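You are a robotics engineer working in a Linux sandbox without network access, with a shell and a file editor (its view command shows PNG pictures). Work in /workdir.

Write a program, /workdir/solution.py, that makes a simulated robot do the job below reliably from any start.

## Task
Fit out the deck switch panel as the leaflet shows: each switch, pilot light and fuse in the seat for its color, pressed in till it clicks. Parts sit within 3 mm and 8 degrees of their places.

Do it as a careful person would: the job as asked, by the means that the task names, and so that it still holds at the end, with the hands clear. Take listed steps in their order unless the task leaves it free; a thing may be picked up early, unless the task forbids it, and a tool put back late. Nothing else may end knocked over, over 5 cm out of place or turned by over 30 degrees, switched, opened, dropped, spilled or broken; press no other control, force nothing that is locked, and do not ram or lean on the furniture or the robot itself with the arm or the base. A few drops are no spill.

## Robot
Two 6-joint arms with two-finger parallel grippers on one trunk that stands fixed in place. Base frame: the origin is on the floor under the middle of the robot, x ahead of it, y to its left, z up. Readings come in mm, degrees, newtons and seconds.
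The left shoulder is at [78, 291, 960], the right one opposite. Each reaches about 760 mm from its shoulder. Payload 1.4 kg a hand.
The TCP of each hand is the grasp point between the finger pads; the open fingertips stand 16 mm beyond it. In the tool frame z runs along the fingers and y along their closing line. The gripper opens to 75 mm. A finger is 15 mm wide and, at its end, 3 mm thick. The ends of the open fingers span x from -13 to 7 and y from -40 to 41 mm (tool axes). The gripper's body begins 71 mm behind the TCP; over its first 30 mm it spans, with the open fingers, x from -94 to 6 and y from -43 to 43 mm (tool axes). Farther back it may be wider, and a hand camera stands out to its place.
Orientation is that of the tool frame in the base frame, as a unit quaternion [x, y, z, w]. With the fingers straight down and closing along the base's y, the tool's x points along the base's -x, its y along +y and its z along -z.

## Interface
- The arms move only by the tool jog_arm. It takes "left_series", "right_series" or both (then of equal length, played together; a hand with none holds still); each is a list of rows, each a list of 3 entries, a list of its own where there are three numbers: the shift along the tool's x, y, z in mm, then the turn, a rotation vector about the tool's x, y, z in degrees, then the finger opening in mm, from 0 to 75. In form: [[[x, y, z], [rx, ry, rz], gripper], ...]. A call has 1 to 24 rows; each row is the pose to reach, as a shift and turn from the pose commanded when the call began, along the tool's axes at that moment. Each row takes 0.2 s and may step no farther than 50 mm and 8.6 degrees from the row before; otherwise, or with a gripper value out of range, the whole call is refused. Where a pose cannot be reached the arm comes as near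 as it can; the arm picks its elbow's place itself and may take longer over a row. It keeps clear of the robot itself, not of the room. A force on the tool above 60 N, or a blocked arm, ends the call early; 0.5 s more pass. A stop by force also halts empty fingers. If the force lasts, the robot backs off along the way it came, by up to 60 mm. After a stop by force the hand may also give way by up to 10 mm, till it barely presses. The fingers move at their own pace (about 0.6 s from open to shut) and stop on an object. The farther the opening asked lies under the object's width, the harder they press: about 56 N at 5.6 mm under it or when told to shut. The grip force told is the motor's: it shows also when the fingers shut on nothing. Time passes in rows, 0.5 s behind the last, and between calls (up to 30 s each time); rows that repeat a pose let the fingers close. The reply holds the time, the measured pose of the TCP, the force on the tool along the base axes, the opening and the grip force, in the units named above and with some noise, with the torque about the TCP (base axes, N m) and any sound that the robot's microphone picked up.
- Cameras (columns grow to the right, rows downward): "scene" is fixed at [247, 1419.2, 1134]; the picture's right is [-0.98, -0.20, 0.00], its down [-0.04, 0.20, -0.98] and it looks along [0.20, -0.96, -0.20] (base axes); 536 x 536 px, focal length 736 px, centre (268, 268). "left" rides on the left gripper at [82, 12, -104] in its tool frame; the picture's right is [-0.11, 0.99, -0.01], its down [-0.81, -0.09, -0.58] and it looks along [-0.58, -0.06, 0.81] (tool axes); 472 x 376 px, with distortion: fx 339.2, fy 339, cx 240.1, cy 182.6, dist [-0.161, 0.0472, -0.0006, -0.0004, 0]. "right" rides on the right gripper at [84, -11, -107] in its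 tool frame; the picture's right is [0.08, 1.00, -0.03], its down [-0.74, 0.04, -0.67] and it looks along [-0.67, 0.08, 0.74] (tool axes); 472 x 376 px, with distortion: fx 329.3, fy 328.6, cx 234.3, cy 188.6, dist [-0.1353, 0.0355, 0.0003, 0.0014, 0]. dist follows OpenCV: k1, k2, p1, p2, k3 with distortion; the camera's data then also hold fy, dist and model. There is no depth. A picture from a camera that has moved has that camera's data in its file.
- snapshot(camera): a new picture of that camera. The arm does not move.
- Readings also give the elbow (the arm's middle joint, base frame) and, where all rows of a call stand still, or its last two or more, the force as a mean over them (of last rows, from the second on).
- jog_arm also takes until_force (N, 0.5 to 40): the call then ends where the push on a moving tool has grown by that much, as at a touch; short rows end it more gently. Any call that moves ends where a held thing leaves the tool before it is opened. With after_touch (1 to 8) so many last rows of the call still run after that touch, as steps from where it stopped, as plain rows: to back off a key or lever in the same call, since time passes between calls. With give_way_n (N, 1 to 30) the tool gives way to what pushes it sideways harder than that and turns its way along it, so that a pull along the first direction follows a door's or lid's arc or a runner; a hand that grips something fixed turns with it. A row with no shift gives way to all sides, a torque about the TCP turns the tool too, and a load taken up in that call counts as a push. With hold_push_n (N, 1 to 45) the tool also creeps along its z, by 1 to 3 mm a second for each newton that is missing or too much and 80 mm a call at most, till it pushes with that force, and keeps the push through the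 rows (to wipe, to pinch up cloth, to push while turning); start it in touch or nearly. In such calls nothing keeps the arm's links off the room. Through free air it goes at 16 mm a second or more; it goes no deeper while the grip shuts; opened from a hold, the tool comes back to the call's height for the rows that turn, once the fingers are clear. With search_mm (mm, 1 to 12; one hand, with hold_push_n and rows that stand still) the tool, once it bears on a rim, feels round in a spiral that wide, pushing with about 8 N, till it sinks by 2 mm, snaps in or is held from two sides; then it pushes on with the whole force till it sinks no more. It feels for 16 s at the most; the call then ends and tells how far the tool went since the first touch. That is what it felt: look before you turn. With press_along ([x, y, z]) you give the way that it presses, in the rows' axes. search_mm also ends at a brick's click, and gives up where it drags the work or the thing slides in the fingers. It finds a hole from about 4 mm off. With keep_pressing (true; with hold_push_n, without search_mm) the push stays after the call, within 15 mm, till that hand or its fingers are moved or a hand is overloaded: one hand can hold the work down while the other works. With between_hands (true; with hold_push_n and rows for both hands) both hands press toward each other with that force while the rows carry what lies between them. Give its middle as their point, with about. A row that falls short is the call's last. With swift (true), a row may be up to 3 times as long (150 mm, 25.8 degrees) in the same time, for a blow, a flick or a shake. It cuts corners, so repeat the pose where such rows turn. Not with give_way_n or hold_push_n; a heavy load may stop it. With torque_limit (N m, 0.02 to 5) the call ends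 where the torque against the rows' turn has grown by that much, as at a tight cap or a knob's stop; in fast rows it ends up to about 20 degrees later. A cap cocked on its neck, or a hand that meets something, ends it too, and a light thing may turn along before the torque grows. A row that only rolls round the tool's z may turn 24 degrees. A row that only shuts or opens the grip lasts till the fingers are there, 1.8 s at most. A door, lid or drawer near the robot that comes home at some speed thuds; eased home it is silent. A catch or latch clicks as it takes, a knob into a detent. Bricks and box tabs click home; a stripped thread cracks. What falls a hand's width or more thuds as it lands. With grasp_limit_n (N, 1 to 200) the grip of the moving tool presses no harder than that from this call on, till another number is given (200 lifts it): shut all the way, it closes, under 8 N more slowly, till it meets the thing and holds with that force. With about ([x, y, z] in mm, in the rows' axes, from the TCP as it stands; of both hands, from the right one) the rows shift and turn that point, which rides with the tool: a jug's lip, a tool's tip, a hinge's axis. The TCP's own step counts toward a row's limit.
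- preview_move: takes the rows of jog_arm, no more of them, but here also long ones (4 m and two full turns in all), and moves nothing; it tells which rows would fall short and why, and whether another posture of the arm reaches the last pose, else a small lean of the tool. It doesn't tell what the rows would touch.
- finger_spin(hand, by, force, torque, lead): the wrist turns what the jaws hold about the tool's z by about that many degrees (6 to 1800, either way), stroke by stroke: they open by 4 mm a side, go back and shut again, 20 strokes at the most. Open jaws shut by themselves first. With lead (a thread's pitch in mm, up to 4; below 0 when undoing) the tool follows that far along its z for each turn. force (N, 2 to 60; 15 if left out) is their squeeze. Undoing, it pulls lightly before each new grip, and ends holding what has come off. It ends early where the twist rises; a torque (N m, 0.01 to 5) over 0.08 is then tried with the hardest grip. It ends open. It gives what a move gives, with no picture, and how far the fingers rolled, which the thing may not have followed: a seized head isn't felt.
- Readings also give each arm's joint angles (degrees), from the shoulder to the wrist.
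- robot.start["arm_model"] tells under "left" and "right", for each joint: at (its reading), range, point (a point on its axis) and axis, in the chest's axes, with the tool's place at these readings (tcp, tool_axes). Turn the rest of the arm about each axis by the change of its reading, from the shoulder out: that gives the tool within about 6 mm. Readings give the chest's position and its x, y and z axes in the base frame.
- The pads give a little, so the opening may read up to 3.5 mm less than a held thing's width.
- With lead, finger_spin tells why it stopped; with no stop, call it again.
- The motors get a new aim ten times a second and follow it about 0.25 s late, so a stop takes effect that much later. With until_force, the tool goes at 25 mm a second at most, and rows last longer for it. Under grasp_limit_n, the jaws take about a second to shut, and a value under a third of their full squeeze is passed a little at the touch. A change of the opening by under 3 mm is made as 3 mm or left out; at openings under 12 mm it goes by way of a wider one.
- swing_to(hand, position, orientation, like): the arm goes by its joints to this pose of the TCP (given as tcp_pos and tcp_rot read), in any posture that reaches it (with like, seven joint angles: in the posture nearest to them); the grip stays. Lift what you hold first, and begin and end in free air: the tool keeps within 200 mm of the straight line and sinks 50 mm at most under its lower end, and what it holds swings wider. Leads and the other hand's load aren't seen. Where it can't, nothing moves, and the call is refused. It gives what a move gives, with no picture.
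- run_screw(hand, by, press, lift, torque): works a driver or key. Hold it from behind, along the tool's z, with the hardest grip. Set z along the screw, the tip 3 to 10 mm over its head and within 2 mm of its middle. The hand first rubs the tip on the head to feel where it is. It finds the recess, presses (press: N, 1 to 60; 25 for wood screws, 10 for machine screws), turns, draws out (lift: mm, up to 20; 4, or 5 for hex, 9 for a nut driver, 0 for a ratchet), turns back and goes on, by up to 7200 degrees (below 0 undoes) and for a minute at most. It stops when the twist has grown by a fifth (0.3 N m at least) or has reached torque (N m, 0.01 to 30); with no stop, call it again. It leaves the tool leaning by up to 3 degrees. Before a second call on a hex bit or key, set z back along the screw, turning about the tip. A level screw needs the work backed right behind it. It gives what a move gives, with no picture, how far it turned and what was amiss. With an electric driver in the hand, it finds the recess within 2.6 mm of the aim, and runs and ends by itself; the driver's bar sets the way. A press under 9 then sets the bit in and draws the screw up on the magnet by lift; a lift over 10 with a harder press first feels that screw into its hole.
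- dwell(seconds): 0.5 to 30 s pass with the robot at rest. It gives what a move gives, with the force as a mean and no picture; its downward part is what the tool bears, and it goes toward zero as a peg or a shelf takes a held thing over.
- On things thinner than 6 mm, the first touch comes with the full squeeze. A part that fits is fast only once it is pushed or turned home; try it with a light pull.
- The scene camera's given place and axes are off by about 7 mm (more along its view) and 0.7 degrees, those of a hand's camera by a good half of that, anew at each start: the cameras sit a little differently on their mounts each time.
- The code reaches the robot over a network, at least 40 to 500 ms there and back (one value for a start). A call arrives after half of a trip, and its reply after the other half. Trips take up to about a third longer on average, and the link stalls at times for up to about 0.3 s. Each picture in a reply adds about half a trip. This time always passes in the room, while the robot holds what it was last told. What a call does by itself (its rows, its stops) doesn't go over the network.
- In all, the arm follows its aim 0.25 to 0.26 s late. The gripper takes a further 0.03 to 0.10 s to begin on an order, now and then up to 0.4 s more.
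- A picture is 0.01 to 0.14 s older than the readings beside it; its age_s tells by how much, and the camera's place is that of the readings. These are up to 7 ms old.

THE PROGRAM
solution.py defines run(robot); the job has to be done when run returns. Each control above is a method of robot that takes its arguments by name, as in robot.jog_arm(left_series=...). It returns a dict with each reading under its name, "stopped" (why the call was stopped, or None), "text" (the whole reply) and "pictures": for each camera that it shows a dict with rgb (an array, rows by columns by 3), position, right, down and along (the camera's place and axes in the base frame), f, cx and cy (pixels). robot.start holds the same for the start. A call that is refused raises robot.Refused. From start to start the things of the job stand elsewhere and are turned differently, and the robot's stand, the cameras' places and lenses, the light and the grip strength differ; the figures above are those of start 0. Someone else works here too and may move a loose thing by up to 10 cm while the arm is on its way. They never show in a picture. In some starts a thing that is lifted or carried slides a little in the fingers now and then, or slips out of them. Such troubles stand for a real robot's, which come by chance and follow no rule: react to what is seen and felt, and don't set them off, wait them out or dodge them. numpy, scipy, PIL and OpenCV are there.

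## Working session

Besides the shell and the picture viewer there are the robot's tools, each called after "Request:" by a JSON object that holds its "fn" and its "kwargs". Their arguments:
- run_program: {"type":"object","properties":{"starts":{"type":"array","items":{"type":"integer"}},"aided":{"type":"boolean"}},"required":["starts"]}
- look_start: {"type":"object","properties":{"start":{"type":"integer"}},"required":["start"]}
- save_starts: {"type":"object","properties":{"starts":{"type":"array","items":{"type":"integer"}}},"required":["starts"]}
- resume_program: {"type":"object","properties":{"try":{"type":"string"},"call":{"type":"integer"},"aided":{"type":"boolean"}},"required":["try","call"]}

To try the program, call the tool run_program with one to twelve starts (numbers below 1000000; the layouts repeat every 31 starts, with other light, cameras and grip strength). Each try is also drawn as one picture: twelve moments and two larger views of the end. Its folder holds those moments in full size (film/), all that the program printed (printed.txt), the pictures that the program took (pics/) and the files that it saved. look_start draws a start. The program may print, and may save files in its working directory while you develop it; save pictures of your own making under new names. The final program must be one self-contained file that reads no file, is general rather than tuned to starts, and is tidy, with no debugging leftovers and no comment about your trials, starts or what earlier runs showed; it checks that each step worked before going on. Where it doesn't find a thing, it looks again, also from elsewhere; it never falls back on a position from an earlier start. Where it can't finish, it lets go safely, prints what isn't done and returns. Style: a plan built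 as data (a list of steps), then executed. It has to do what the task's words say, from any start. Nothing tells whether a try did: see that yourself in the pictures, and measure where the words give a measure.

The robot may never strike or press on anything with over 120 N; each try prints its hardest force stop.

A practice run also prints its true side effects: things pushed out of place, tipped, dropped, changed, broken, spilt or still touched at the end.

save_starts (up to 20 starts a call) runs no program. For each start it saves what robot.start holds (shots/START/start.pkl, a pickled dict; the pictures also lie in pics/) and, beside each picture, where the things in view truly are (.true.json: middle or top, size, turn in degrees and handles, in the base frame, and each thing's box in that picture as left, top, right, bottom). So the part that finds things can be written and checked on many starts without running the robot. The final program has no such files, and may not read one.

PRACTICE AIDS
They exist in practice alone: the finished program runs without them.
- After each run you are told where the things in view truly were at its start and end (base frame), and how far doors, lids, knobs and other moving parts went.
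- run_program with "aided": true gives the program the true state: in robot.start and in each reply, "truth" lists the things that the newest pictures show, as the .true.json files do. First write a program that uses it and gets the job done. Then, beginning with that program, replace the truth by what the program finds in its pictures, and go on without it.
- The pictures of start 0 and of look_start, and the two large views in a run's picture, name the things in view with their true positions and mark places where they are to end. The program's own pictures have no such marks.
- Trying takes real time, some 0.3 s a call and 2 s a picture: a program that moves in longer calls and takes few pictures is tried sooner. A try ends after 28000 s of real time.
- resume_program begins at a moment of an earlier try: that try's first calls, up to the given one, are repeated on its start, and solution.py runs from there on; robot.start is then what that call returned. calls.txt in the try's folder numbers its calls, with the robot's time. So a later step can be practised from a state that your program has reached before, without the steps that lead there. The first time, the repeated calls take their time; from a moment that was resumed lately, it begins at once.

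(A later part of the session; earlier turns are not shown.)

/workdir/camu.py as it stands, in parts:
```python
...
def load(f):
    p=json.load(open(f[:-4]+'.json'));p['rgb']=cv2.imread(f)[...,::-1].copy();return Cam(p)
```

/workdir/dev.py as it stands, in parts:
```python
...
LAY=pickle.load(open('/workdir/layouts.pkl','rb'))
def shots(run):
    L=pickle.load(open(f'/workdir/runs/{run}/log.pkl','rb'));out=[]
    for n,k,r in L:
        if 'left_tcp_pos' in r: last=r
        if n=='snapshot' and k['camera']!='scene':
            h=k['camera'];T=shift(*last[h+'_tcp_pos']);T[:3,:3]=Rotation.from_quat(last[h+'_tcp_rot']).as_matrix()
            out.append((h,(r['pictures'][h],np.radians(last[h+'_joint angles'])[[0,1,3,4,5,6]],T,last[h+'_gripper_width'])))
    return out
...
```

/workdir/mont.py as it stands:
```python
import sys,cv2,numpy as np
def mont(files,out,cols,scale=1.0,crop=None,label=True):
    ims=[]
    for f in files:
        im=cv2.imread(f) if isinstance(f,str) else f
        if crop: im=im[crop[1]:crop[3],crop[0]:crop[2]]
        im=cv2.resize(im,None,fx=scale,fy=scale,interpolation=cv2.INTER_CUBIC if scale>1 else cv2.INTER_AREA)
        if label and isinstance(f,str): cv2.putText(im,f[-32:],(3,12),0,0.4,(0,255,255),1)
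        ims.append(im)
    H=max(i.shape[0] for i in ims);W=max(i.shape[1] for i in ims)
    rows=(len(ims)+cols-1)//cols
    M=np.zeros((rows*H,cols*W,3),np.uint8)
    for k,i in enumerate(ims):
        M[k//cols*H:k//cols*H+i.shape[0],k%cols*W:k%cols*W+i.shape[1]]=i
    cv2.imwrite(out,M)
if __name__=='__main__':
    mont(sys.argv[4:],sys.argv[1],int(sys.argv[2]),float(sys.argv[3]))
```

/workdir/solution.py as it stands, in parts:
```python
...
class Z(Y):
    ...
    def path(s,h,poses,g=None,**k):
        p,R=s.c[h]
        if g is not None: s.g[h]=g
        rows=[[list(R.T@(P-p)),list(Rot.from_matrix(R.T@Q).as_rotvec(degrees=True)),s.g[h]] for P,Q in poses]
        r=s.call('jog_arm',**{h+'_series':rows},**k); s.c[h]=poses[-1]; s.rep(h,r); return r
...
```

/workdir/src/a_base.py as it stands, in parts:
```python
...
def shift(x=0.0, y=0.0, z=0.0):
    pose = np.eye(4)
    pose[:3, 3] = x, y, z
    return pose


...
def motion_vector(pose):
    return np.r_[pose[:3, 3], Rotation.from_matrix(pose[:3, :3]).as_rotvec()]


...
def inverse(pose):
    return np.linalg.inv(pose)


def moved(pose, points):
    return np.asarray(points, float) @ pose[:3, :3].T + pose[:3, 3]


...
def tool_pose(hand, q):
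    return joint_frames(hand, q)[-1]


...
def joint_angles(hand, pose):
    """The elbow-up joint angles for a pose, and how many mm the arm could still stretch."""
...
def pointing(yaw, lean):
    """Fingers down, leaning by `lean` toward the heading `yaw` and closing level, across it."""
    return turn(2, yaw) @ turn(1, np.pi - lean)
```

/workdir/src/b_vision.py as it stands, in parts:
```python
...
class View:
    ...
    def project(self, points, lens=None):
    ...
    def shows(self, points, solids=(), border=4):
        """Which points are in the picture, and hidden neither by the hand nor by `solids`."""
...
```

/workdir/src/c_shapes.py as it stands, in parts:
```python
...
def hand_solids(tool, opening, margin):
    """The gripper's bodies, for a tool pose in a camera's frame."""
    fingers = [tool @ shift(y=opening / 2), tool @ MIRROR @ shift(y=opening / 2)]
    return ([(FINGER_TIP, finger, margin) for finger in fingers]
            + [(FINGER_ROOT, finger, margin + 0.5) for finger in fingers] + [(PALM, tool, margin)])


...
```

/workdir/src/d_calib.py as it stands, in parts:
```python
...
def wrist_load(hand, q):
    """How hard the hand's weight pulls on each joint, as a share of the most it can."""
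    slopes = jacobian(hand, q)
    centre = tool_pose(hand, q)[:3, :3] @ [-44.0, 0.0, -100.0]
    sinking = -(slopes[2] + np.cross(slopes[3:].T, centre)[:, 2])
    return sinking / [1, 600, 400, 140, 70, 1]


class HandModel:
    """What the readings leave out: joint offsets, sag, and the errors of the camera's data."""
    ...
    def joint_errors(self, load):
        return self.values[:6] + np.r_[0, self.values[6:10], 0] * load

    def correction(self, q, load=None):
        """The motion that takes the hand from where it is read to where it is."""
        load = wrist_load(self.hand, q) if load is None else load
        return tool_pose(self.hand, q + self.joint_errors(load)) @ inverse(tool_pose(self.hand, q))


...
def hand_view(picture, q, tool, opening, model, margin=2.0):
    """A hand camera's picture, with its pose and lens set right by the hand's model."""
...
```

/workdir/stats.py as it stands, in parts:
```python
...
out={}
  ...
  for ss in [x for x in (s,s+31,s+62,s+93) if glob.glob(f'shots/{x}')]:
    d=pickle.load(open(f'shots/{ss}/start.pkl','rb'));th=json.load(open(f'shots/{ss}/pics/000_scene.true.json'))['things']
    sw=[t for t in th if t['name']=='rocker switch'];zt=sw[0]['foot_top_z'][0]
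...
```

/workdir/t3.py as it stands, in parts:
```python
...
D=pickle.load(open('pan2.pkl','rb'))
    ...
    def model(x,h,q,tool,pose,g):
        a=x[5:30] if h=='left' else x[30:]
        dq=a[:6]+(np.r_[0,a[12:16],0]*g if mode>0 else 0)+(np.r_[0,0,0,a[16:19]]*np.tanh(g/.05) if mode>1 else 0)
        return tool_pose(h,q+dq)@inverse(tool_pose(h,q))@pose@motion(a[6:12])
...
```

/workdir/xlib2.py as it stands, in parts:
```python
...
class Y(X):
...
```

View /workdir/v/a.png

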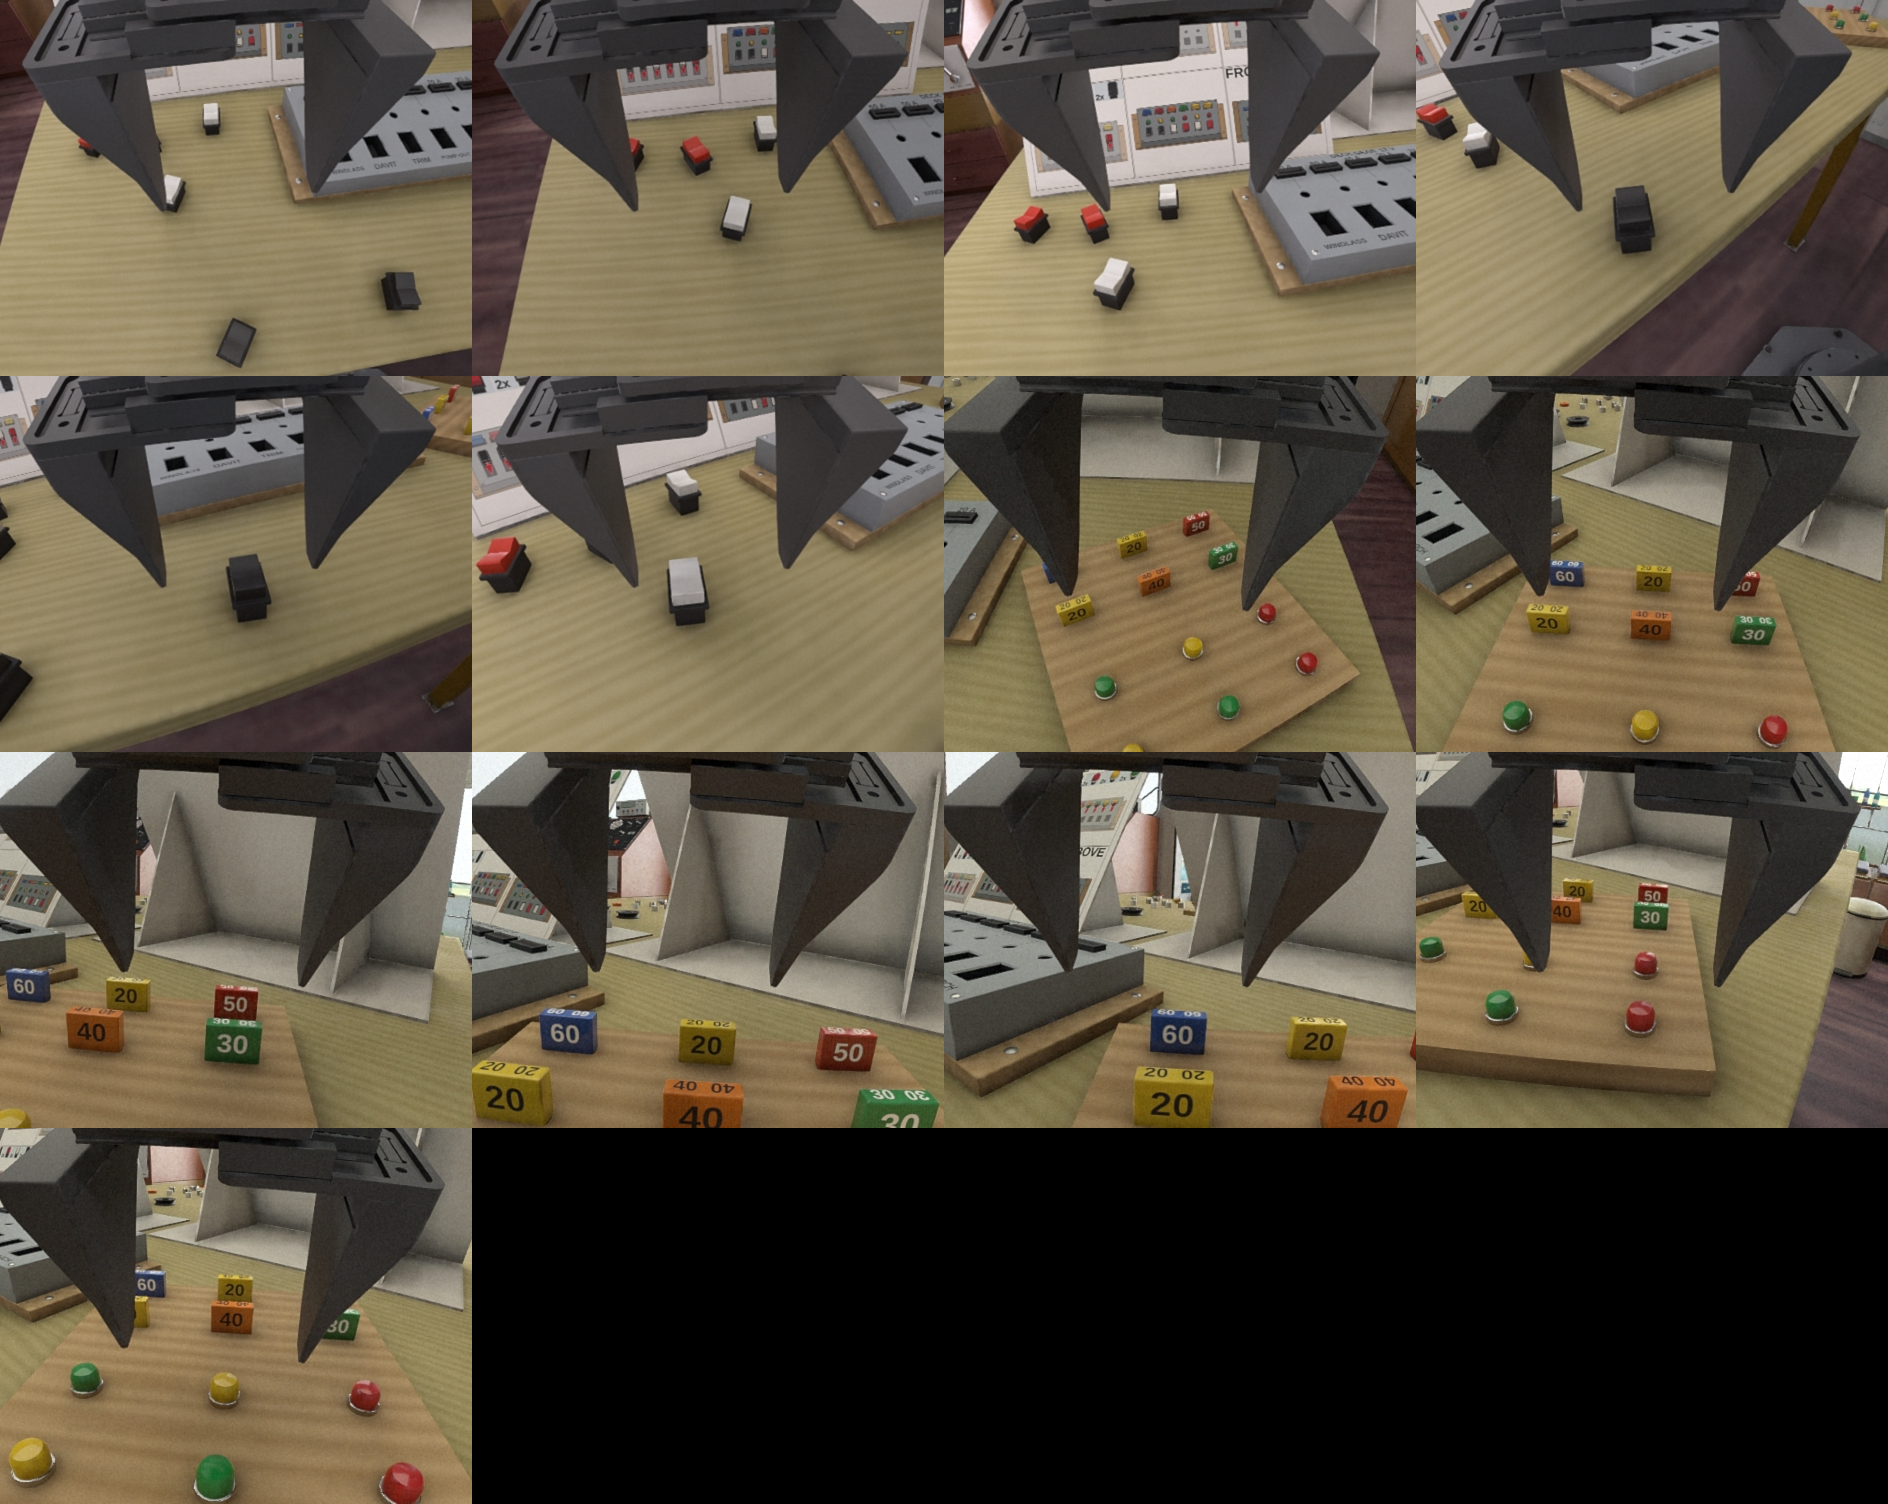

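View /workdir/start0/pics/000_scene.png

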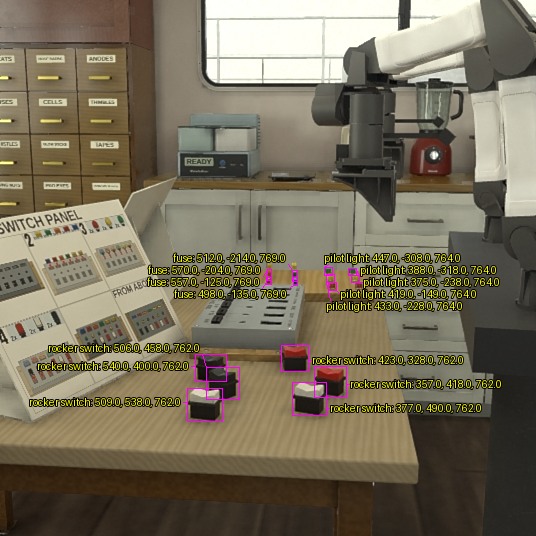

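```bash
cd /workdir && cat > t6.py <<'E'
exec(open('dev.py').read())
CAL=pickle.load(open('cal.pkl','rb'))
ims=[]
for s in (3,5,9,14):
    S=shots(f'006_start{s}');vals,panel=CAL[s];L=LAY[s]
    for a in [a for hh,a in S if hh=='left'][4:]:
        v=hand_view(*a,HandModel('left',vals['left']))
        for x,y,yw in L['S']:
            p=moved(inverse(v.pose),[[x,y,L['zt']+16]])
            if v.shows(p,border=30)[0] and np.linalg.norm(p)<200:
                u=v.project(p)[0];r=int(30*340/p[0,2])
                im=cv2.getRectSubPix(v.rgb[...,::-1].astype(np.uint8),(2*r,2*r),tuple(map(float,u)))
                ims.append(cv2.resize(im,(240,240),interpolation=cv2.INTER_CUBIC)[::-1,::-1])
print(len(ims))
ims=[(255*(i/255.)**.7).astype(np.uint8) for i in ims]
mont(ims[:35],'v/a.png',7,1.0)
E
python t6.py; python -c "
import json
d=json.load(open('/workdir/shots/5/pics/'+[f for f in __import__('os').listdir('/workdir/shots/5/pics') if 'scene' in f and 'true' in f][0]))
print(d if not isinstance(d,dict) else d)" | head -c 2500
```

```text
17
{'time_s': 0.0, 'things': [{'name': 'rocker switch', 'centre': [335.0, 312.0, 760.0], 'size': [24.0, 35.0, 31.0], 'yaw': 57.0, 'tilt': 0, 'foot_top_z': [744.0, 776.0], 'box': [110, 298, 127, 315]}, {'name': 'pilot light', 'centre': [423.0, -326.0, 762.0], 'size': [16.0, 16.0, 27.0], 'yaw': -153.0, 'tilt': 0, 'foot_top_z': [749.0, 775.0], 'box': [369, 267, 376, 274]}, {'name': 'fuse', 'centre': [539.0, -176.0, 766.0], 'size': [28.0, 9.0, 33.0], 'yaw': -60.0, 'tilt': 0, 'foot_top_z': [750.0, 782.0], 'box': [306, 223, 317, 233]}, {'name': 'rocker switch', 'centre': [353.0, 151.0, 760.0], 'size': [24.0, 35.0, 31.0], 'yaw': 80.0, 'tilt': 0, 'foot_top_z': [744.0, 776.0], 'box': [177, 291, 189, 307]}, {'name': 'pilot light', 'centre': [387.0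, -264.0, 762.0], 'size': [16.0, 16.0, 27.0], 'yaw': 177.0, 'tilt': 0, 'foot_top_z': [749.0, 775.0], 'box': [345, 281, 352, 288]}, {'name': 'fuse', 'centre': [611.0, -299.0, 766.0], 'size': [28.0, 9.0, 33.0], 'yaw': 120.0, 'tilt': 0, 'foot_top_z': [750.0, 782.0], 'box': [351, 198, 363, 208]}, {'name': 'rocker switch', 'centre': [497.0, 363.0, 760.0], 'size': [24.0, 35.0, 31.0], 'yaw': -115.0, 'tilt': 0, 'foot_top_z': [744.0, 776.0]}, {'name': 'pilot light', 'centre': [432.0, -238.0, 762.0], 'size': [16.0, 16.0, 27.0], 'yaw': 0.0, 'tilt': 0, 'foot_top_z': [749.0, 775.0], 'box': [334, 264, 340, 271]}, {'name': 'fuse', 'centre': [530.0, -264.0, 766.0], 'size': [28.0, 9.0, 33.0], 'yaw': -60.0, 'tilt': 0, 'foot_top_z': [750.0, 782.0], 'box': [340, 226, 351, 236]}, {'name': 'rocker switch', 'centre': [584.0, 391.0, 760.0], 'size': [24.0, 35.0, 31.0], 'yaw': -68.0, 'tilt': 0, 'foot_top_z': [744.0, 776.0], 'box': [91, 208, 104, 225]}, {'name': 'pilot light', 'centre': [504.0, -361.0, 762.0], 'size': [16.0, 16.0, 27.0], 'yaw': -34.0, 'tilt': 0, 'foot_top_z': [749.0, 775.0], 'box': [380, 237, 387, 244]}, {'name': 'fuse', 'centre': [566.0, -325.0, 766.0], 'size': [28.0, 9.0, 33.0], 'yaw': 120.0, 'tilt': 0, 'foot_top_z': [750.0, 782.0], 'box': [363, 213, 374, 223]}, {'name': 'pilot light', 'centre': [468.0, -299.0, 762.0], 'size': [16.0, 16.0, 27.0], 'yaw': -17.0, 'tilt': 0, 'foot_top_z': [749.0, 775.0], 'box': [357, 251, 364, 257]}, {'name': 'fuse', 'centre': [494.0, -202.0, 766.0], 'size': [28.0, 9.0, 33.0], 'yaw': 120.0, 'tilt': 0, 'foot_top_z': [750.0, 782.0], 'box': [317, 239, 328, 249]}, {'name': 'rocker switch', 'centre': [596.0, 468.0, 760.0], 'size': [24.0, 35.0, 31.0], 'yaw': -117.0, 'tilt': 0, 'foot_top_z': [744.0, 776.0], 'box
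```

View /workdir/v/a.png

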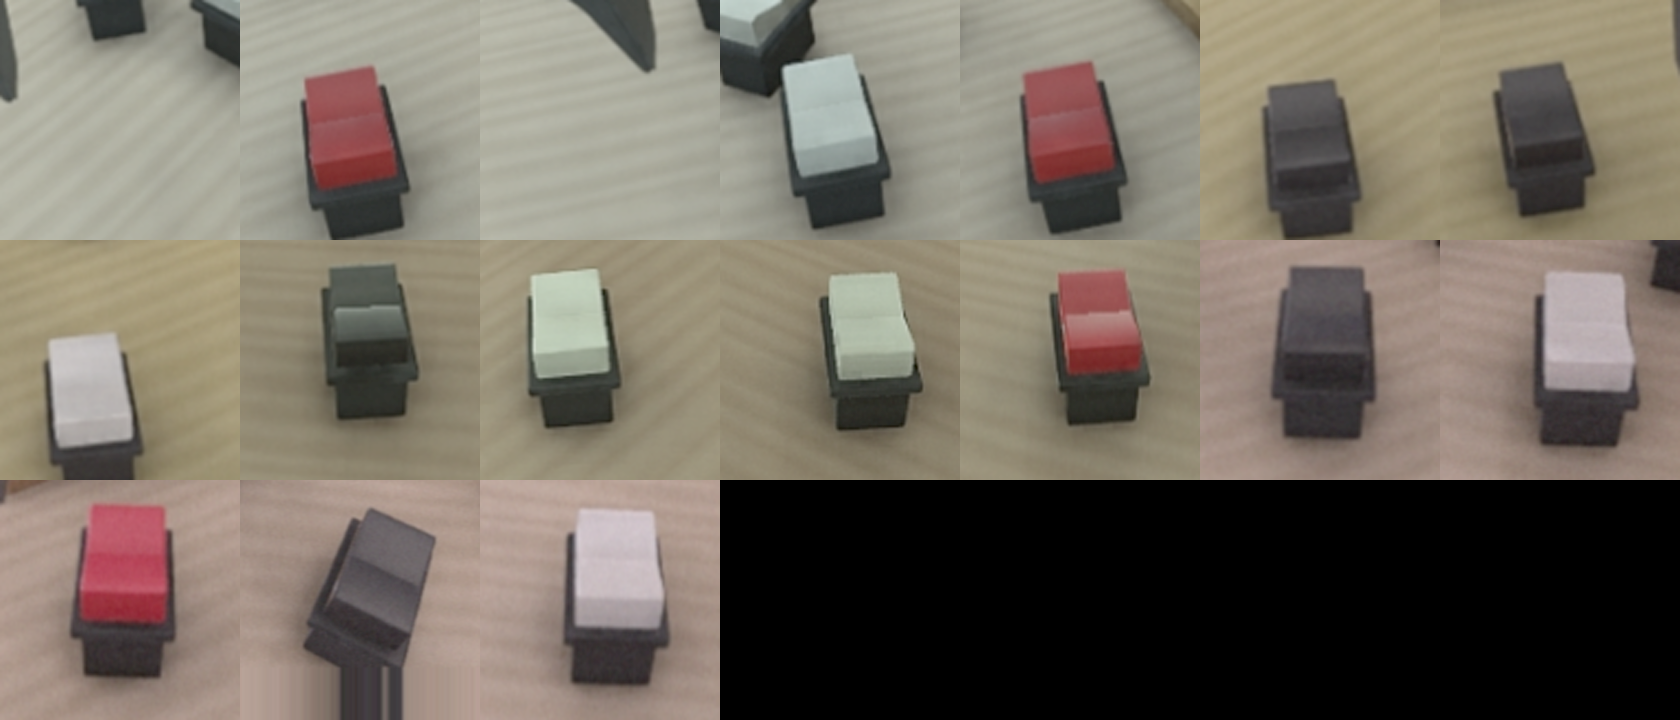

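```bash
cd /workdir && cat > t7.py <<'E'
exec(open('dev.py').read())
import os
ims=[]
for s in (0,1,2,4,6,7):
    d=f'shots/{s}/pics/'
    f=[f for f in os.listdir(d) if 'scene' in f and 'true' in f][0]
    im=cv2.imread(d+f.replace('.true.json','.png'))
    for t in json.load(open(d+f))['things']:
        if t['name']=='rocker switch' and 'box' in t:
            b=t['box'];c=((b[0]+b[2])/2,(b[1]+b[3])/2)
            i=cv2.resize(cv2.getRectSubPix(im,(48,48),c),(240,240),interpolation=cv2.INTER_CUBIC)
            cv2.putText(i,f"{s} {t['yaw']}",(3,15),0,.6,(255,0,0),2);ims.append(i)
mont(ims[:28],'v/a.png',7,1.0)
E
python t7.py; ls runs/005_start0/pics runs/004_start1/pics | tr '\n' ' '
```

```text
runs/004_start1/pics: 000_left.json 000_left.png 000_right.json 000_right.png 000_scene.json 000_scene.png 003_left.json 003_left.png 007_left.json 007_left.png 010_left.json 010_left.png 014_left.json 014_left.png 017_left.json 017_left.png 021_left.json 021_left.png 025_left.json 025_left.png 029_left.json 029_left.png 033_left.json 033_left.png 036_left.json 036_left.png 040_left.json 040_left.png 045_right.json 045_right.png 048_right.json 048_right.png 052_right.json 052_right.png 055_right.json 055_right.png 059_right.json 059_right.png 063_right.json 063_right.png 066_right.json 066_right.png 070_right.json 070_right.png 071_scene.json 071_scene.png  runs/005_start0/pics: 000_left.json 000_left.png 000_right.json 000_right.png 000_scene.json 000_scene.png 006_right.json 006_right.png 008_right.json 008_right.png 009_left.json 009_left.png 012_right.json 012_right.png 014_right.json 014_right.png 015_scene.json 015_scene.png 019_left.json 019_left.png 
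```

View /workdir/v/a.png

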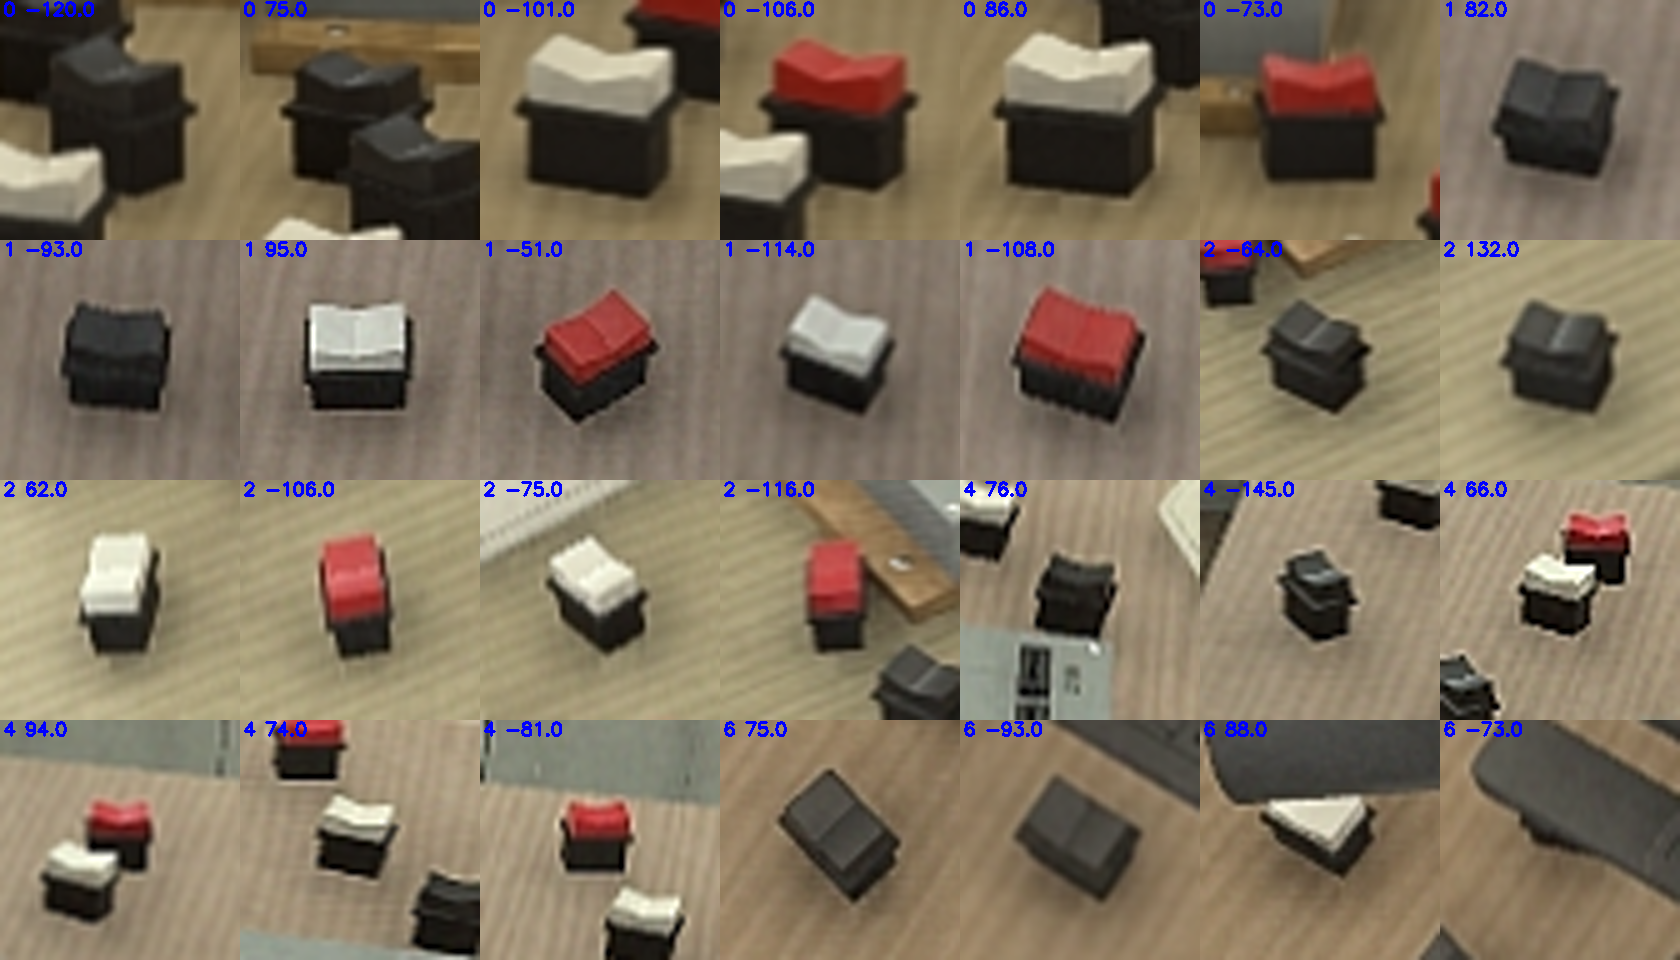

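```bash
cd /workdir && cat > t8.py <<'E'
exec(open('dev.py').read())
CAL=pickle.load(open('cal.pkl','rb'))
ims=[]
for s in (3,5,9,14):
    S=shots(f'006_start{s}');vals,panel=CAL[s];L=LAY[s]
    for h in SIDE:
      for a in [a for hh,a in S if hh==h][2:3]:
        v=hand_view(*a,HandModel(h,vals[h]));k=3
        im=cv2.resize(v.rgb[...,::-1].astype(np.uint8),None,fx=k,fy=k,interpolation=cv2.INTER_CUBIC)
        for sol,pose,m in v.hand_solids[:4]:
            for ends,_,_ in sol.edges:
                pts=ends[0]+np.linspace(0,1,12)[:,None]*(ends[1]-ends[0])
                for p in v.project(moved(pose,pts)): cv2.circle(im,tuple((((p+.5)*k-.5)*16).astype(int)),14,(0,255,0),-1,cv2.LINE_AA,4)
        c=v.project(moved(inverse(v.pose)@v.tool,[[-5,0,5]]))[0]*k
        ims.append(cv2.getRectSubPix(im,(470,330),(float(int(c[0])),float(int(c[1]))))[::-1,::-1])
mont(ims,'v/a.png',4,1.0)
E
python t8.py
```

```text
(no output)
```

View /workdir/v/a.png

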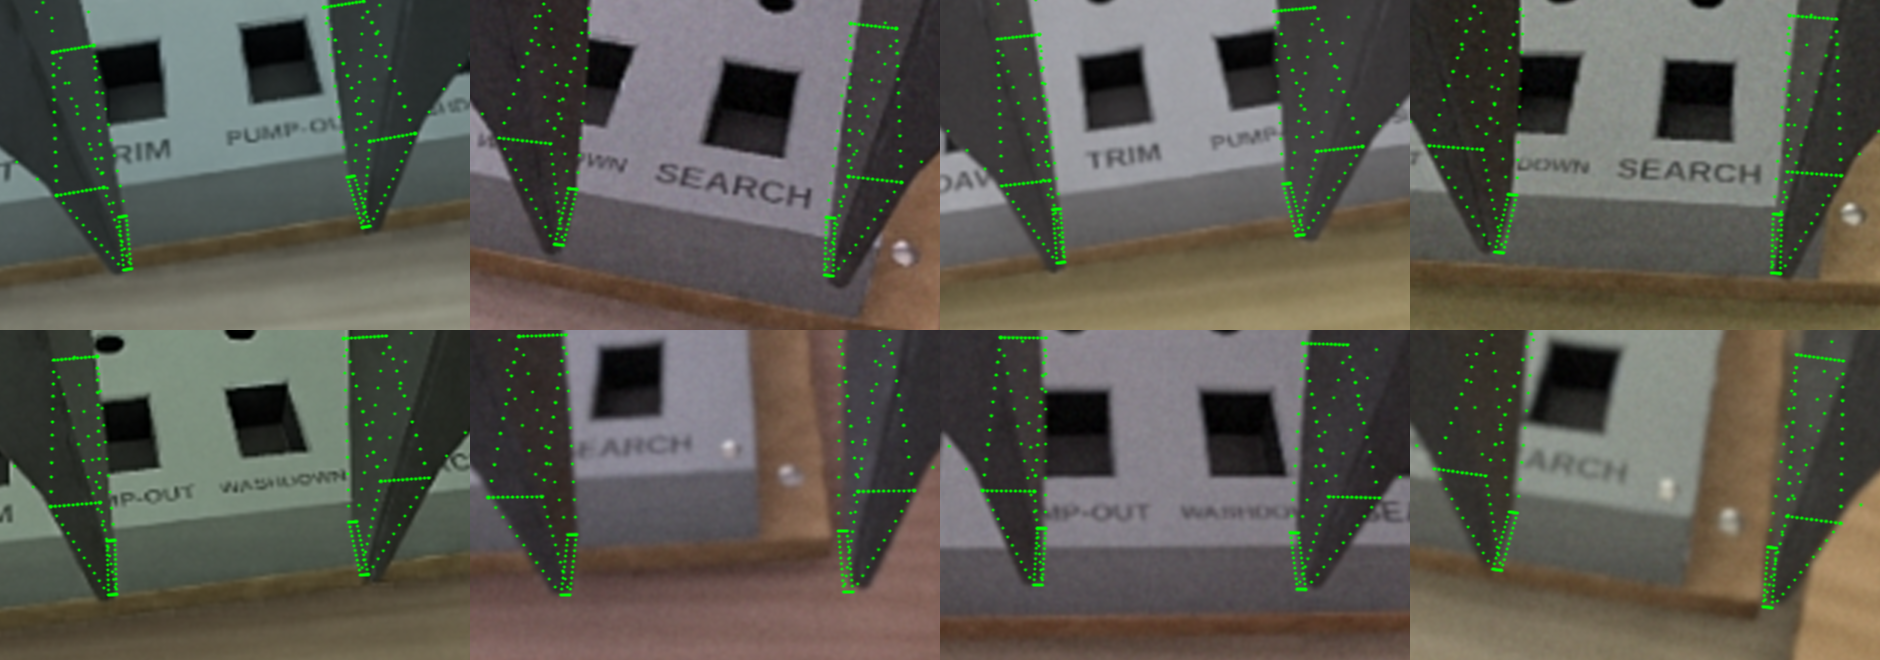

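```bash
cd /workdir && mkdir -p exp old && mv t1.py t2.py t2b.py t3.py x?.py xlib*.py stats.py pan*.pkl old/ && cp solution.py old/explore.py && cat > build.py <<'E'
import glob,sys
exp=sys.argv[1] if len(sys.argv)>1 else None
final=exp=='final'
files=sorted(glob.glob('/workdir/src/[a-y]_*.py'))
if exp and not final: files.append(exp)
else: files+=glob.glob('/workdir/src/z_*.py')
text=''.join(open(f).read() for f in files)
if final: text=''.join(l for l in text.splitlines(True) if '# DEV' not in l)
open('/workdir/solution.py','w').write(text.rstrip('\n')+'\n')
compile(text,'solution.py','exec')
print(len(text.splitlines()),'lines')
E
cat > src/e_arm.py <<'E'
# ---------------------------------------------------------------------------
# Moving an arm whose joints are soft and have friction
# ---------------------------------------------------------------------------

STIFFNESS = np.array([80e3, 80e3, 80e3, 10e3, 10e3, 10e3])
FRICTION_LAG = DEG * np.array([0.25, 0.75, 0.75, 0.5, 0.45, 0.3])


class Setback(Exception):
    """A step did not work out."""


class Arm:
    def __init__(self, robot, hand):
        self.robot, self.hand = robot, hand
        self.model = HandModel(hand)
        self.grip = 75.0
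        self.note(robot.start)
        self.aim = self.read_tool

    def note(self, reply):
        self.reply = reply
        self.read_tool = shift(*reply[self.hand + "_tcp_pos"])
        self.read_tool[:3, :3] = Rotation.from_quat(reply[self.hand + "_tcp_rot"]).as_matrix()
        self.q = joint_angles(self.hand, self.read_tool)[0]
        self.opening = reply[self.hand + "_gripper_width"]
        self.force = np.array(reply[self.hand + "_contact_force"])

    @property
    def tool(self):
        return self.model.correction(self.q) @ self.read_tool

    def readings_at(self, pose):
        """What the joints read when the tool truly has this pose."""
        q = joint_angles(self.hand, pose)[0]
        return q - self.model.joint_errors(wrist_load(self.hand, q))

    def jog(self, path, **options):
        for first in range(0, len(path), 24):
            poses = [tool_pose(self.hand, q) for q in path[first:first + 24]]
            steps = [motion_vector(inverse(self.aim) @ pose) for pose in poses]
            rows = [[step[:3].tolist(), (step[3:] / DEG).tolist(), float(self.grip)] for step in steps]
            self.note(self.robot.jog_arm(**{self.hand + "_series": rows}, **options))
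            self.aim = poses[-1]

    def swing(self, q):
        self.aim = tool_pose(self.hand, q)
        self.note(self.robot.swing_to(hand=self.hand, position=self.aim[:3, 3].tolist(),
                                      orientation=Rotation.from_matrix(self.aim[:3, :3]).as_quat().tolist()))

    def travel(self, pose, pace=30.0):
        start, end = joint_angles(self.hand, self.aim)[0], self.readings_at(pose)
        probes = [tool_pose(self.hand, q) for q in np.linspace(start, end, 9)]
        steps = np.array([motion_vector(inverse(a) @ b) for a, b in zip(probes, probes[1:])])
        length = 8 * max(np.linalg.norm(steps[:, :3], axis=1).max(), np.linalg.norm(steps[:, 3:], axis=1).max() * 250)
        count = int(length / pace * np.pi / 2) + 2
        shares = (1 - np.cos(np.pi * np.arange(1, count + 1) / count)) / 2
        self.jog([start + share * (end - start) for share in shares] + [end])

    def look(self, margin=2.0):
        picture = self.robot.snapshot(camera=self.hand)["pictures"][self.hand]
        return hand_view(picture, self.q, self.read_tool, self.opening, self.model, margin)


E
cat > exp/common.py <<'E'
import pickle,time,glob
np.set_printoptions(precision=2,suppress=True,linewidth=200)
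class Logged:
    def __init__(s,robot):
        s.r=robot;s.start=robot.start;s.Refused=robot.Refused;s.log=[('start',{},robot.start)]
    def __getattr__(s,name):
        def f(**k):
            r=getattr(s.r,name)(**k);s.log.append((name,k,r))
            ex=[l for l in r['text'].split('\n') if not l.startswith(('t:','left_','right_','chest')) and 'allow a turn' not in l] if name!='snapshot' else []
            if ex or r.get('stopped'): print('   #%d'%(len(s.log)-1),name,r.get('stopped'),ex)
            return r
        return f
    def save(s): pickle.dump(s.log,open('log.pkl','wb'))
E
cat exp/common.py > exp/1.py; cat >> exp/1.py <<'E'
def run(robot):
    robot=Logged(robot);D=[]
    try:
        for h,sg in (('left',1),('right',-1)):
            a=Arm(robot,h)
            for P,yaw,lean in (((560,sg*60,870),0,40),((420,sg*250,850),10,20)):
                T=shift(*P)@pointing(yaw*DEG,lean*DEG);q0=a.readings_at(T);a.swing(q0)
                cur=np.zeros(6);sgn=np.array([1,1,-1,1,1,1])
                for goal in [2,2.2,2.4,2.6,2.7,2.8,2.9,3,3.5,4,5,2,1.8,1.6,1.4,1.3,1.2,1.1,1,.5,0,-1,2,-1,2,-1,2,2,2]:
                    g=goal*DEG*sgn*[.5,.8,.8,.8,.8,.8];n=max(2,int(np.abs(g-cur).max()/DEG/.3))
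                    a.jog([q0+x for x in np.linspace(cur,g,n+1)[1:]]);cur=g
                    D.append((h,P,goal,g/DEG,(a.q-q0)/DEG,a.force))
            a.swing(a.readings_at(shift(300,380*sg,950)@pointing(0,0)))
    finally:
        robot.save();pickle.dump(D,open('D.pkl','wb'))
E
python build.py exp/1.py
```

```text
624 lines
```

Request:
{"fn": "run_program", "kwargs": {"starts": [0,3]}}

```text
start 0: the program ran to its end; ended at 181 s after 122 calls; force stops 0; side effects: none; picture: runs/007_start0/film.png
truly, at the start (base frame, mm): rocker switch middle [506.0, 458.0, 762.0], turned -120.0 degrees; pilot light middle [388.0, -318.0, 764.0], turned 148.0 degrees; fuse middle [498.0, -135.0, 769.0], turned 100.0 degrees; rocker switch middle [540.0, 400.0, 762.0], turned 75.0 degrees; pilot light middle [375.0, -238.0, 764.0], turned 132.0 degrees; fuse middle [557.0, -125.0, 769.0], turned -76.0 degrees; rocker switch middle [377.0, 490.0, 762.0], turned -101.0 degrees; pilot light middle [447.0, -308.0, 764.0], turned -94.0 degrees; fuse middle [570.0, -204.0, 769.0], turned -80.0 degrees; rocker switch middle [357.0, 418.0, 762.0], turned -106.0 degrees; pilot light middle [419.0, -149.0, 764.0], turned -66.0 degrees; fuse middle [512.0, -214.0, 769.0], turned -80.0 degrees; rocker switch middle [509.0, 538.0, 762.0], turned 86.0 degrees; pilot light middle [433.0, -228.0, 764.0], turned -104.0 degrees; fuse middle [526.0, -294.0, 769.0], turned 100.0 degrees; rocker switch middle [423.0, 328.0, 762.0], turned -73.0 degrees
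truly, at the end (base frame, mm): rocker switch middle [506.0, 458.0, 762.0], turned -120.0 degrees; pilot light middle [388.0, -318.0, 764.0], turned 148.0 degrees; fuse middle [498.0, -135.0, 769.0], turned 100.0 degrees; rocker switch middle [540.0, 400.0, 762.0], turned 75.0 degrees; pilot light middle [375.0, -238.0, 764.0], turned 132.0 degrees; fuse middle [557.0, -125.0, 769.0], turned -76.0 degrees; rocker switch middle [377.0, 490.0, 762.0], turned -101.0 degrees; pilot light middle [447.0, -308.0, 764.0], turned -94.0 degrees; fuse middle [570.0, -204.0, 769.0], turned -80.0 degrees; rocker switch middle [357.0, 418.0, 762.0], turned -106.0 degrees; pilot light middle [419.0, -149.0, 764.0], turned -66.0 degrees; fuse middle [512.0, -214.0, 769.0], turned -80.0 degrees; rocker switch middle [509.0, 538.0, 762.0], turned 86.0 degrees; pilot light middle [433.0, -228.0, 764.0], turned -104.0 degrees; fuse middle [526.0, -294.0, 769.0], turned 100.0 degrees; rocker switch middle [423.0, 328.0, 762.0], turned -73.0 degrees

start 3: the program ran to its end; ended at 165 s after 122 calls; force stops 0; side effects: none; picture: runs/007_start3/film.png
truly, at the start (base frame, mm): rocker switch middle [644.0, 423.0, 759.0], turned -89.0 degrees; pilot light middle [352.0, -343.0, 761.0], turned 148.0 degrees; fuse middle [558.0, -290.0, 766.0], turned 82.0 degrees; rocker switch middle [603.0, 349.0, 759.0], turned 76.0 degrees; pilot light middle [421.0, -271.0, 761.0], turned 171.0 degrees; fuse middle [569.0, -211.0, 766.0], turned 86.0 degrees; rocker switch middle [368.0, 316.0, 759.0], turned -135.0 degrees; pilot light middle [373.0, -184.0, 761.0], turned -83.0 degrees; fuse middle [511.0, -203.0, 766.0], turned 81.0 degrees; rocker switch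 middle [518.0, 467.0, 759.0], turned 69.0 degrees; pilot light middle [363.0, -263.0, 761.0], turned 67.0 degrees; fuse middle [489.0, -361.0, 766.0], turned 82.0 degrees; rocker switch middle [365.0, 248.0, 759.0], turned -99.0 degrees; pilot light middle [410.0, -351.0, 761.0], turned -139.0 degrees; fuse middle [500.0, -282.0, 766.0], turned 82.0 degrees; rocker switch middle [501.0, 322.0, 759.0], turned -108.0 degrees
truly, at the end (base frame, mm): rocker switch middle [644.0, 423.0, 759.0], turned -89.0 degrees; pilot light middle [352.0, -343.0, 761.0], turned 148.0 degrees; fuse middle [558.0, -290.0, 766.0], turned 82.0 degrees; rocker switch middle [603.0, 349.0, 759.0], turned 76.0 degrees; pilot light middle [421.0, -271.0, 761.0], turned 171.0 degrees; fuse middle [569.0, -211.0, 766.0], turned 86.0 degrees; rocker switch middle [368.0, 316.0, 759.0], turned -135.0 degrees; pilot light middle [373.0, -184.0, 761.0], turned -83.0 degrees; fuse middle [511.0, -203.0, 766.0], turned 81.0 degrees; rocker switch middle [518.0, 467.0, 759.0], turned 69.0 degrees; pilot light middle [363.0, -263.0, 761.0], turned 67.0 degrees; fuse middle [489.0, -361.0, 766.0], turned 82.0 degrees; rocker switch middle [365.0, 248.0, 759.0], turned -99.0 degrees; pilot light middle [410.0, -351.0, 761.0], turned -139.0 degrees; fuse middle [500.0, -282.0, 766.0], turned 82.0 degrees; rocker switch middle [501.0, 322.0, 759.0], turned -108.0 degrees
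```

```bash
cd /workdir && python -c "import matplotlib; print(matplotlib.__version__)"; cat > plot.py <<'E'
import cv2,numpy as np
COL=[(255,0,0),(0,160,0),(0,0,255),(200,0,200),(0,160,200),(160,160,0),(0,0,0),(120,120,120)]
def plot(series,title='',size=(520,330),xl=None,yl=None,line=True):
    W,H=size;im=np.full((H,W,3),255,np.uint8)
    X=np.concatenate([s[0] for s in series]);Y=np.concatenate([s[1] for s in series])
    xl=xl or (X.min(),X.max()+1e-9);yl=yl or (Y.min(),Y.max()+1e-9)
    f=lambda x,y:(int(45+(x-xl[0])/(xl[1]-xl[0])*(W-55)),int(H-20-(y-yl[0])/(yl[1]-yl[0])*(H-40)))
    for y in np.linspace(*yl,7): cv2.line(im,f(xl[0],y),f(xl[1],y),(225,)*3);cv2.putText(im,'%.2f'%y,(0,f(0,y)[1]+4),0,.35,(0,0,0))
    for x in np.linspace(*xl,7): cv2.line(im,f(x,yl[0]),f(x,yl[1]),(225,)*3);cv2.putText(im,'%.1f'%x,(f(x,0)[0]-15,H-5),0,.35,(0,0,0))
    for k,(x,y) in enumerate(series):
        p=[f(a,b) for a,b in zip(x,y)]
        if line: cv2.polylines(im,[np.array(p)],False,COL[k%8],1,cv2.LINE_AA)
        for a in p: cv2.circle(im,a,2,COL[k%8],-1)
    cv2.putText(im,title,(50,14),0,.45,(0,0,0));return im
E
cat > t9.py <<'E'
import pickle,numpy as np
from plot import plot;from mont import mont
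S=[]
for s in(0,3):
    D=pickle.load(open(f'runs/007_start{s}/D.pkl','rb'))
    for i in range(0,len(D),29): S.append((np.array([d[3] for d in D[i:i+29]]),np.array([d[4] for d in D[i:i+29]])))
mont([plot([(np.arange(29),(g-q)[:,j]) for g,q in S],f'joint {j+1} lag',size=(600,400)) for j in range(6)],'v/a.png',3)
E
python t9.py
```

```text
Traceback (most recent call last):
  File "<string>", line 1, in <module>
    import matplotlib; print(matplotlib.__version__)
    ^^^^^^^^^^^^^^^^^
ModuleNotFoundError: No module named 'matplotlib'
```

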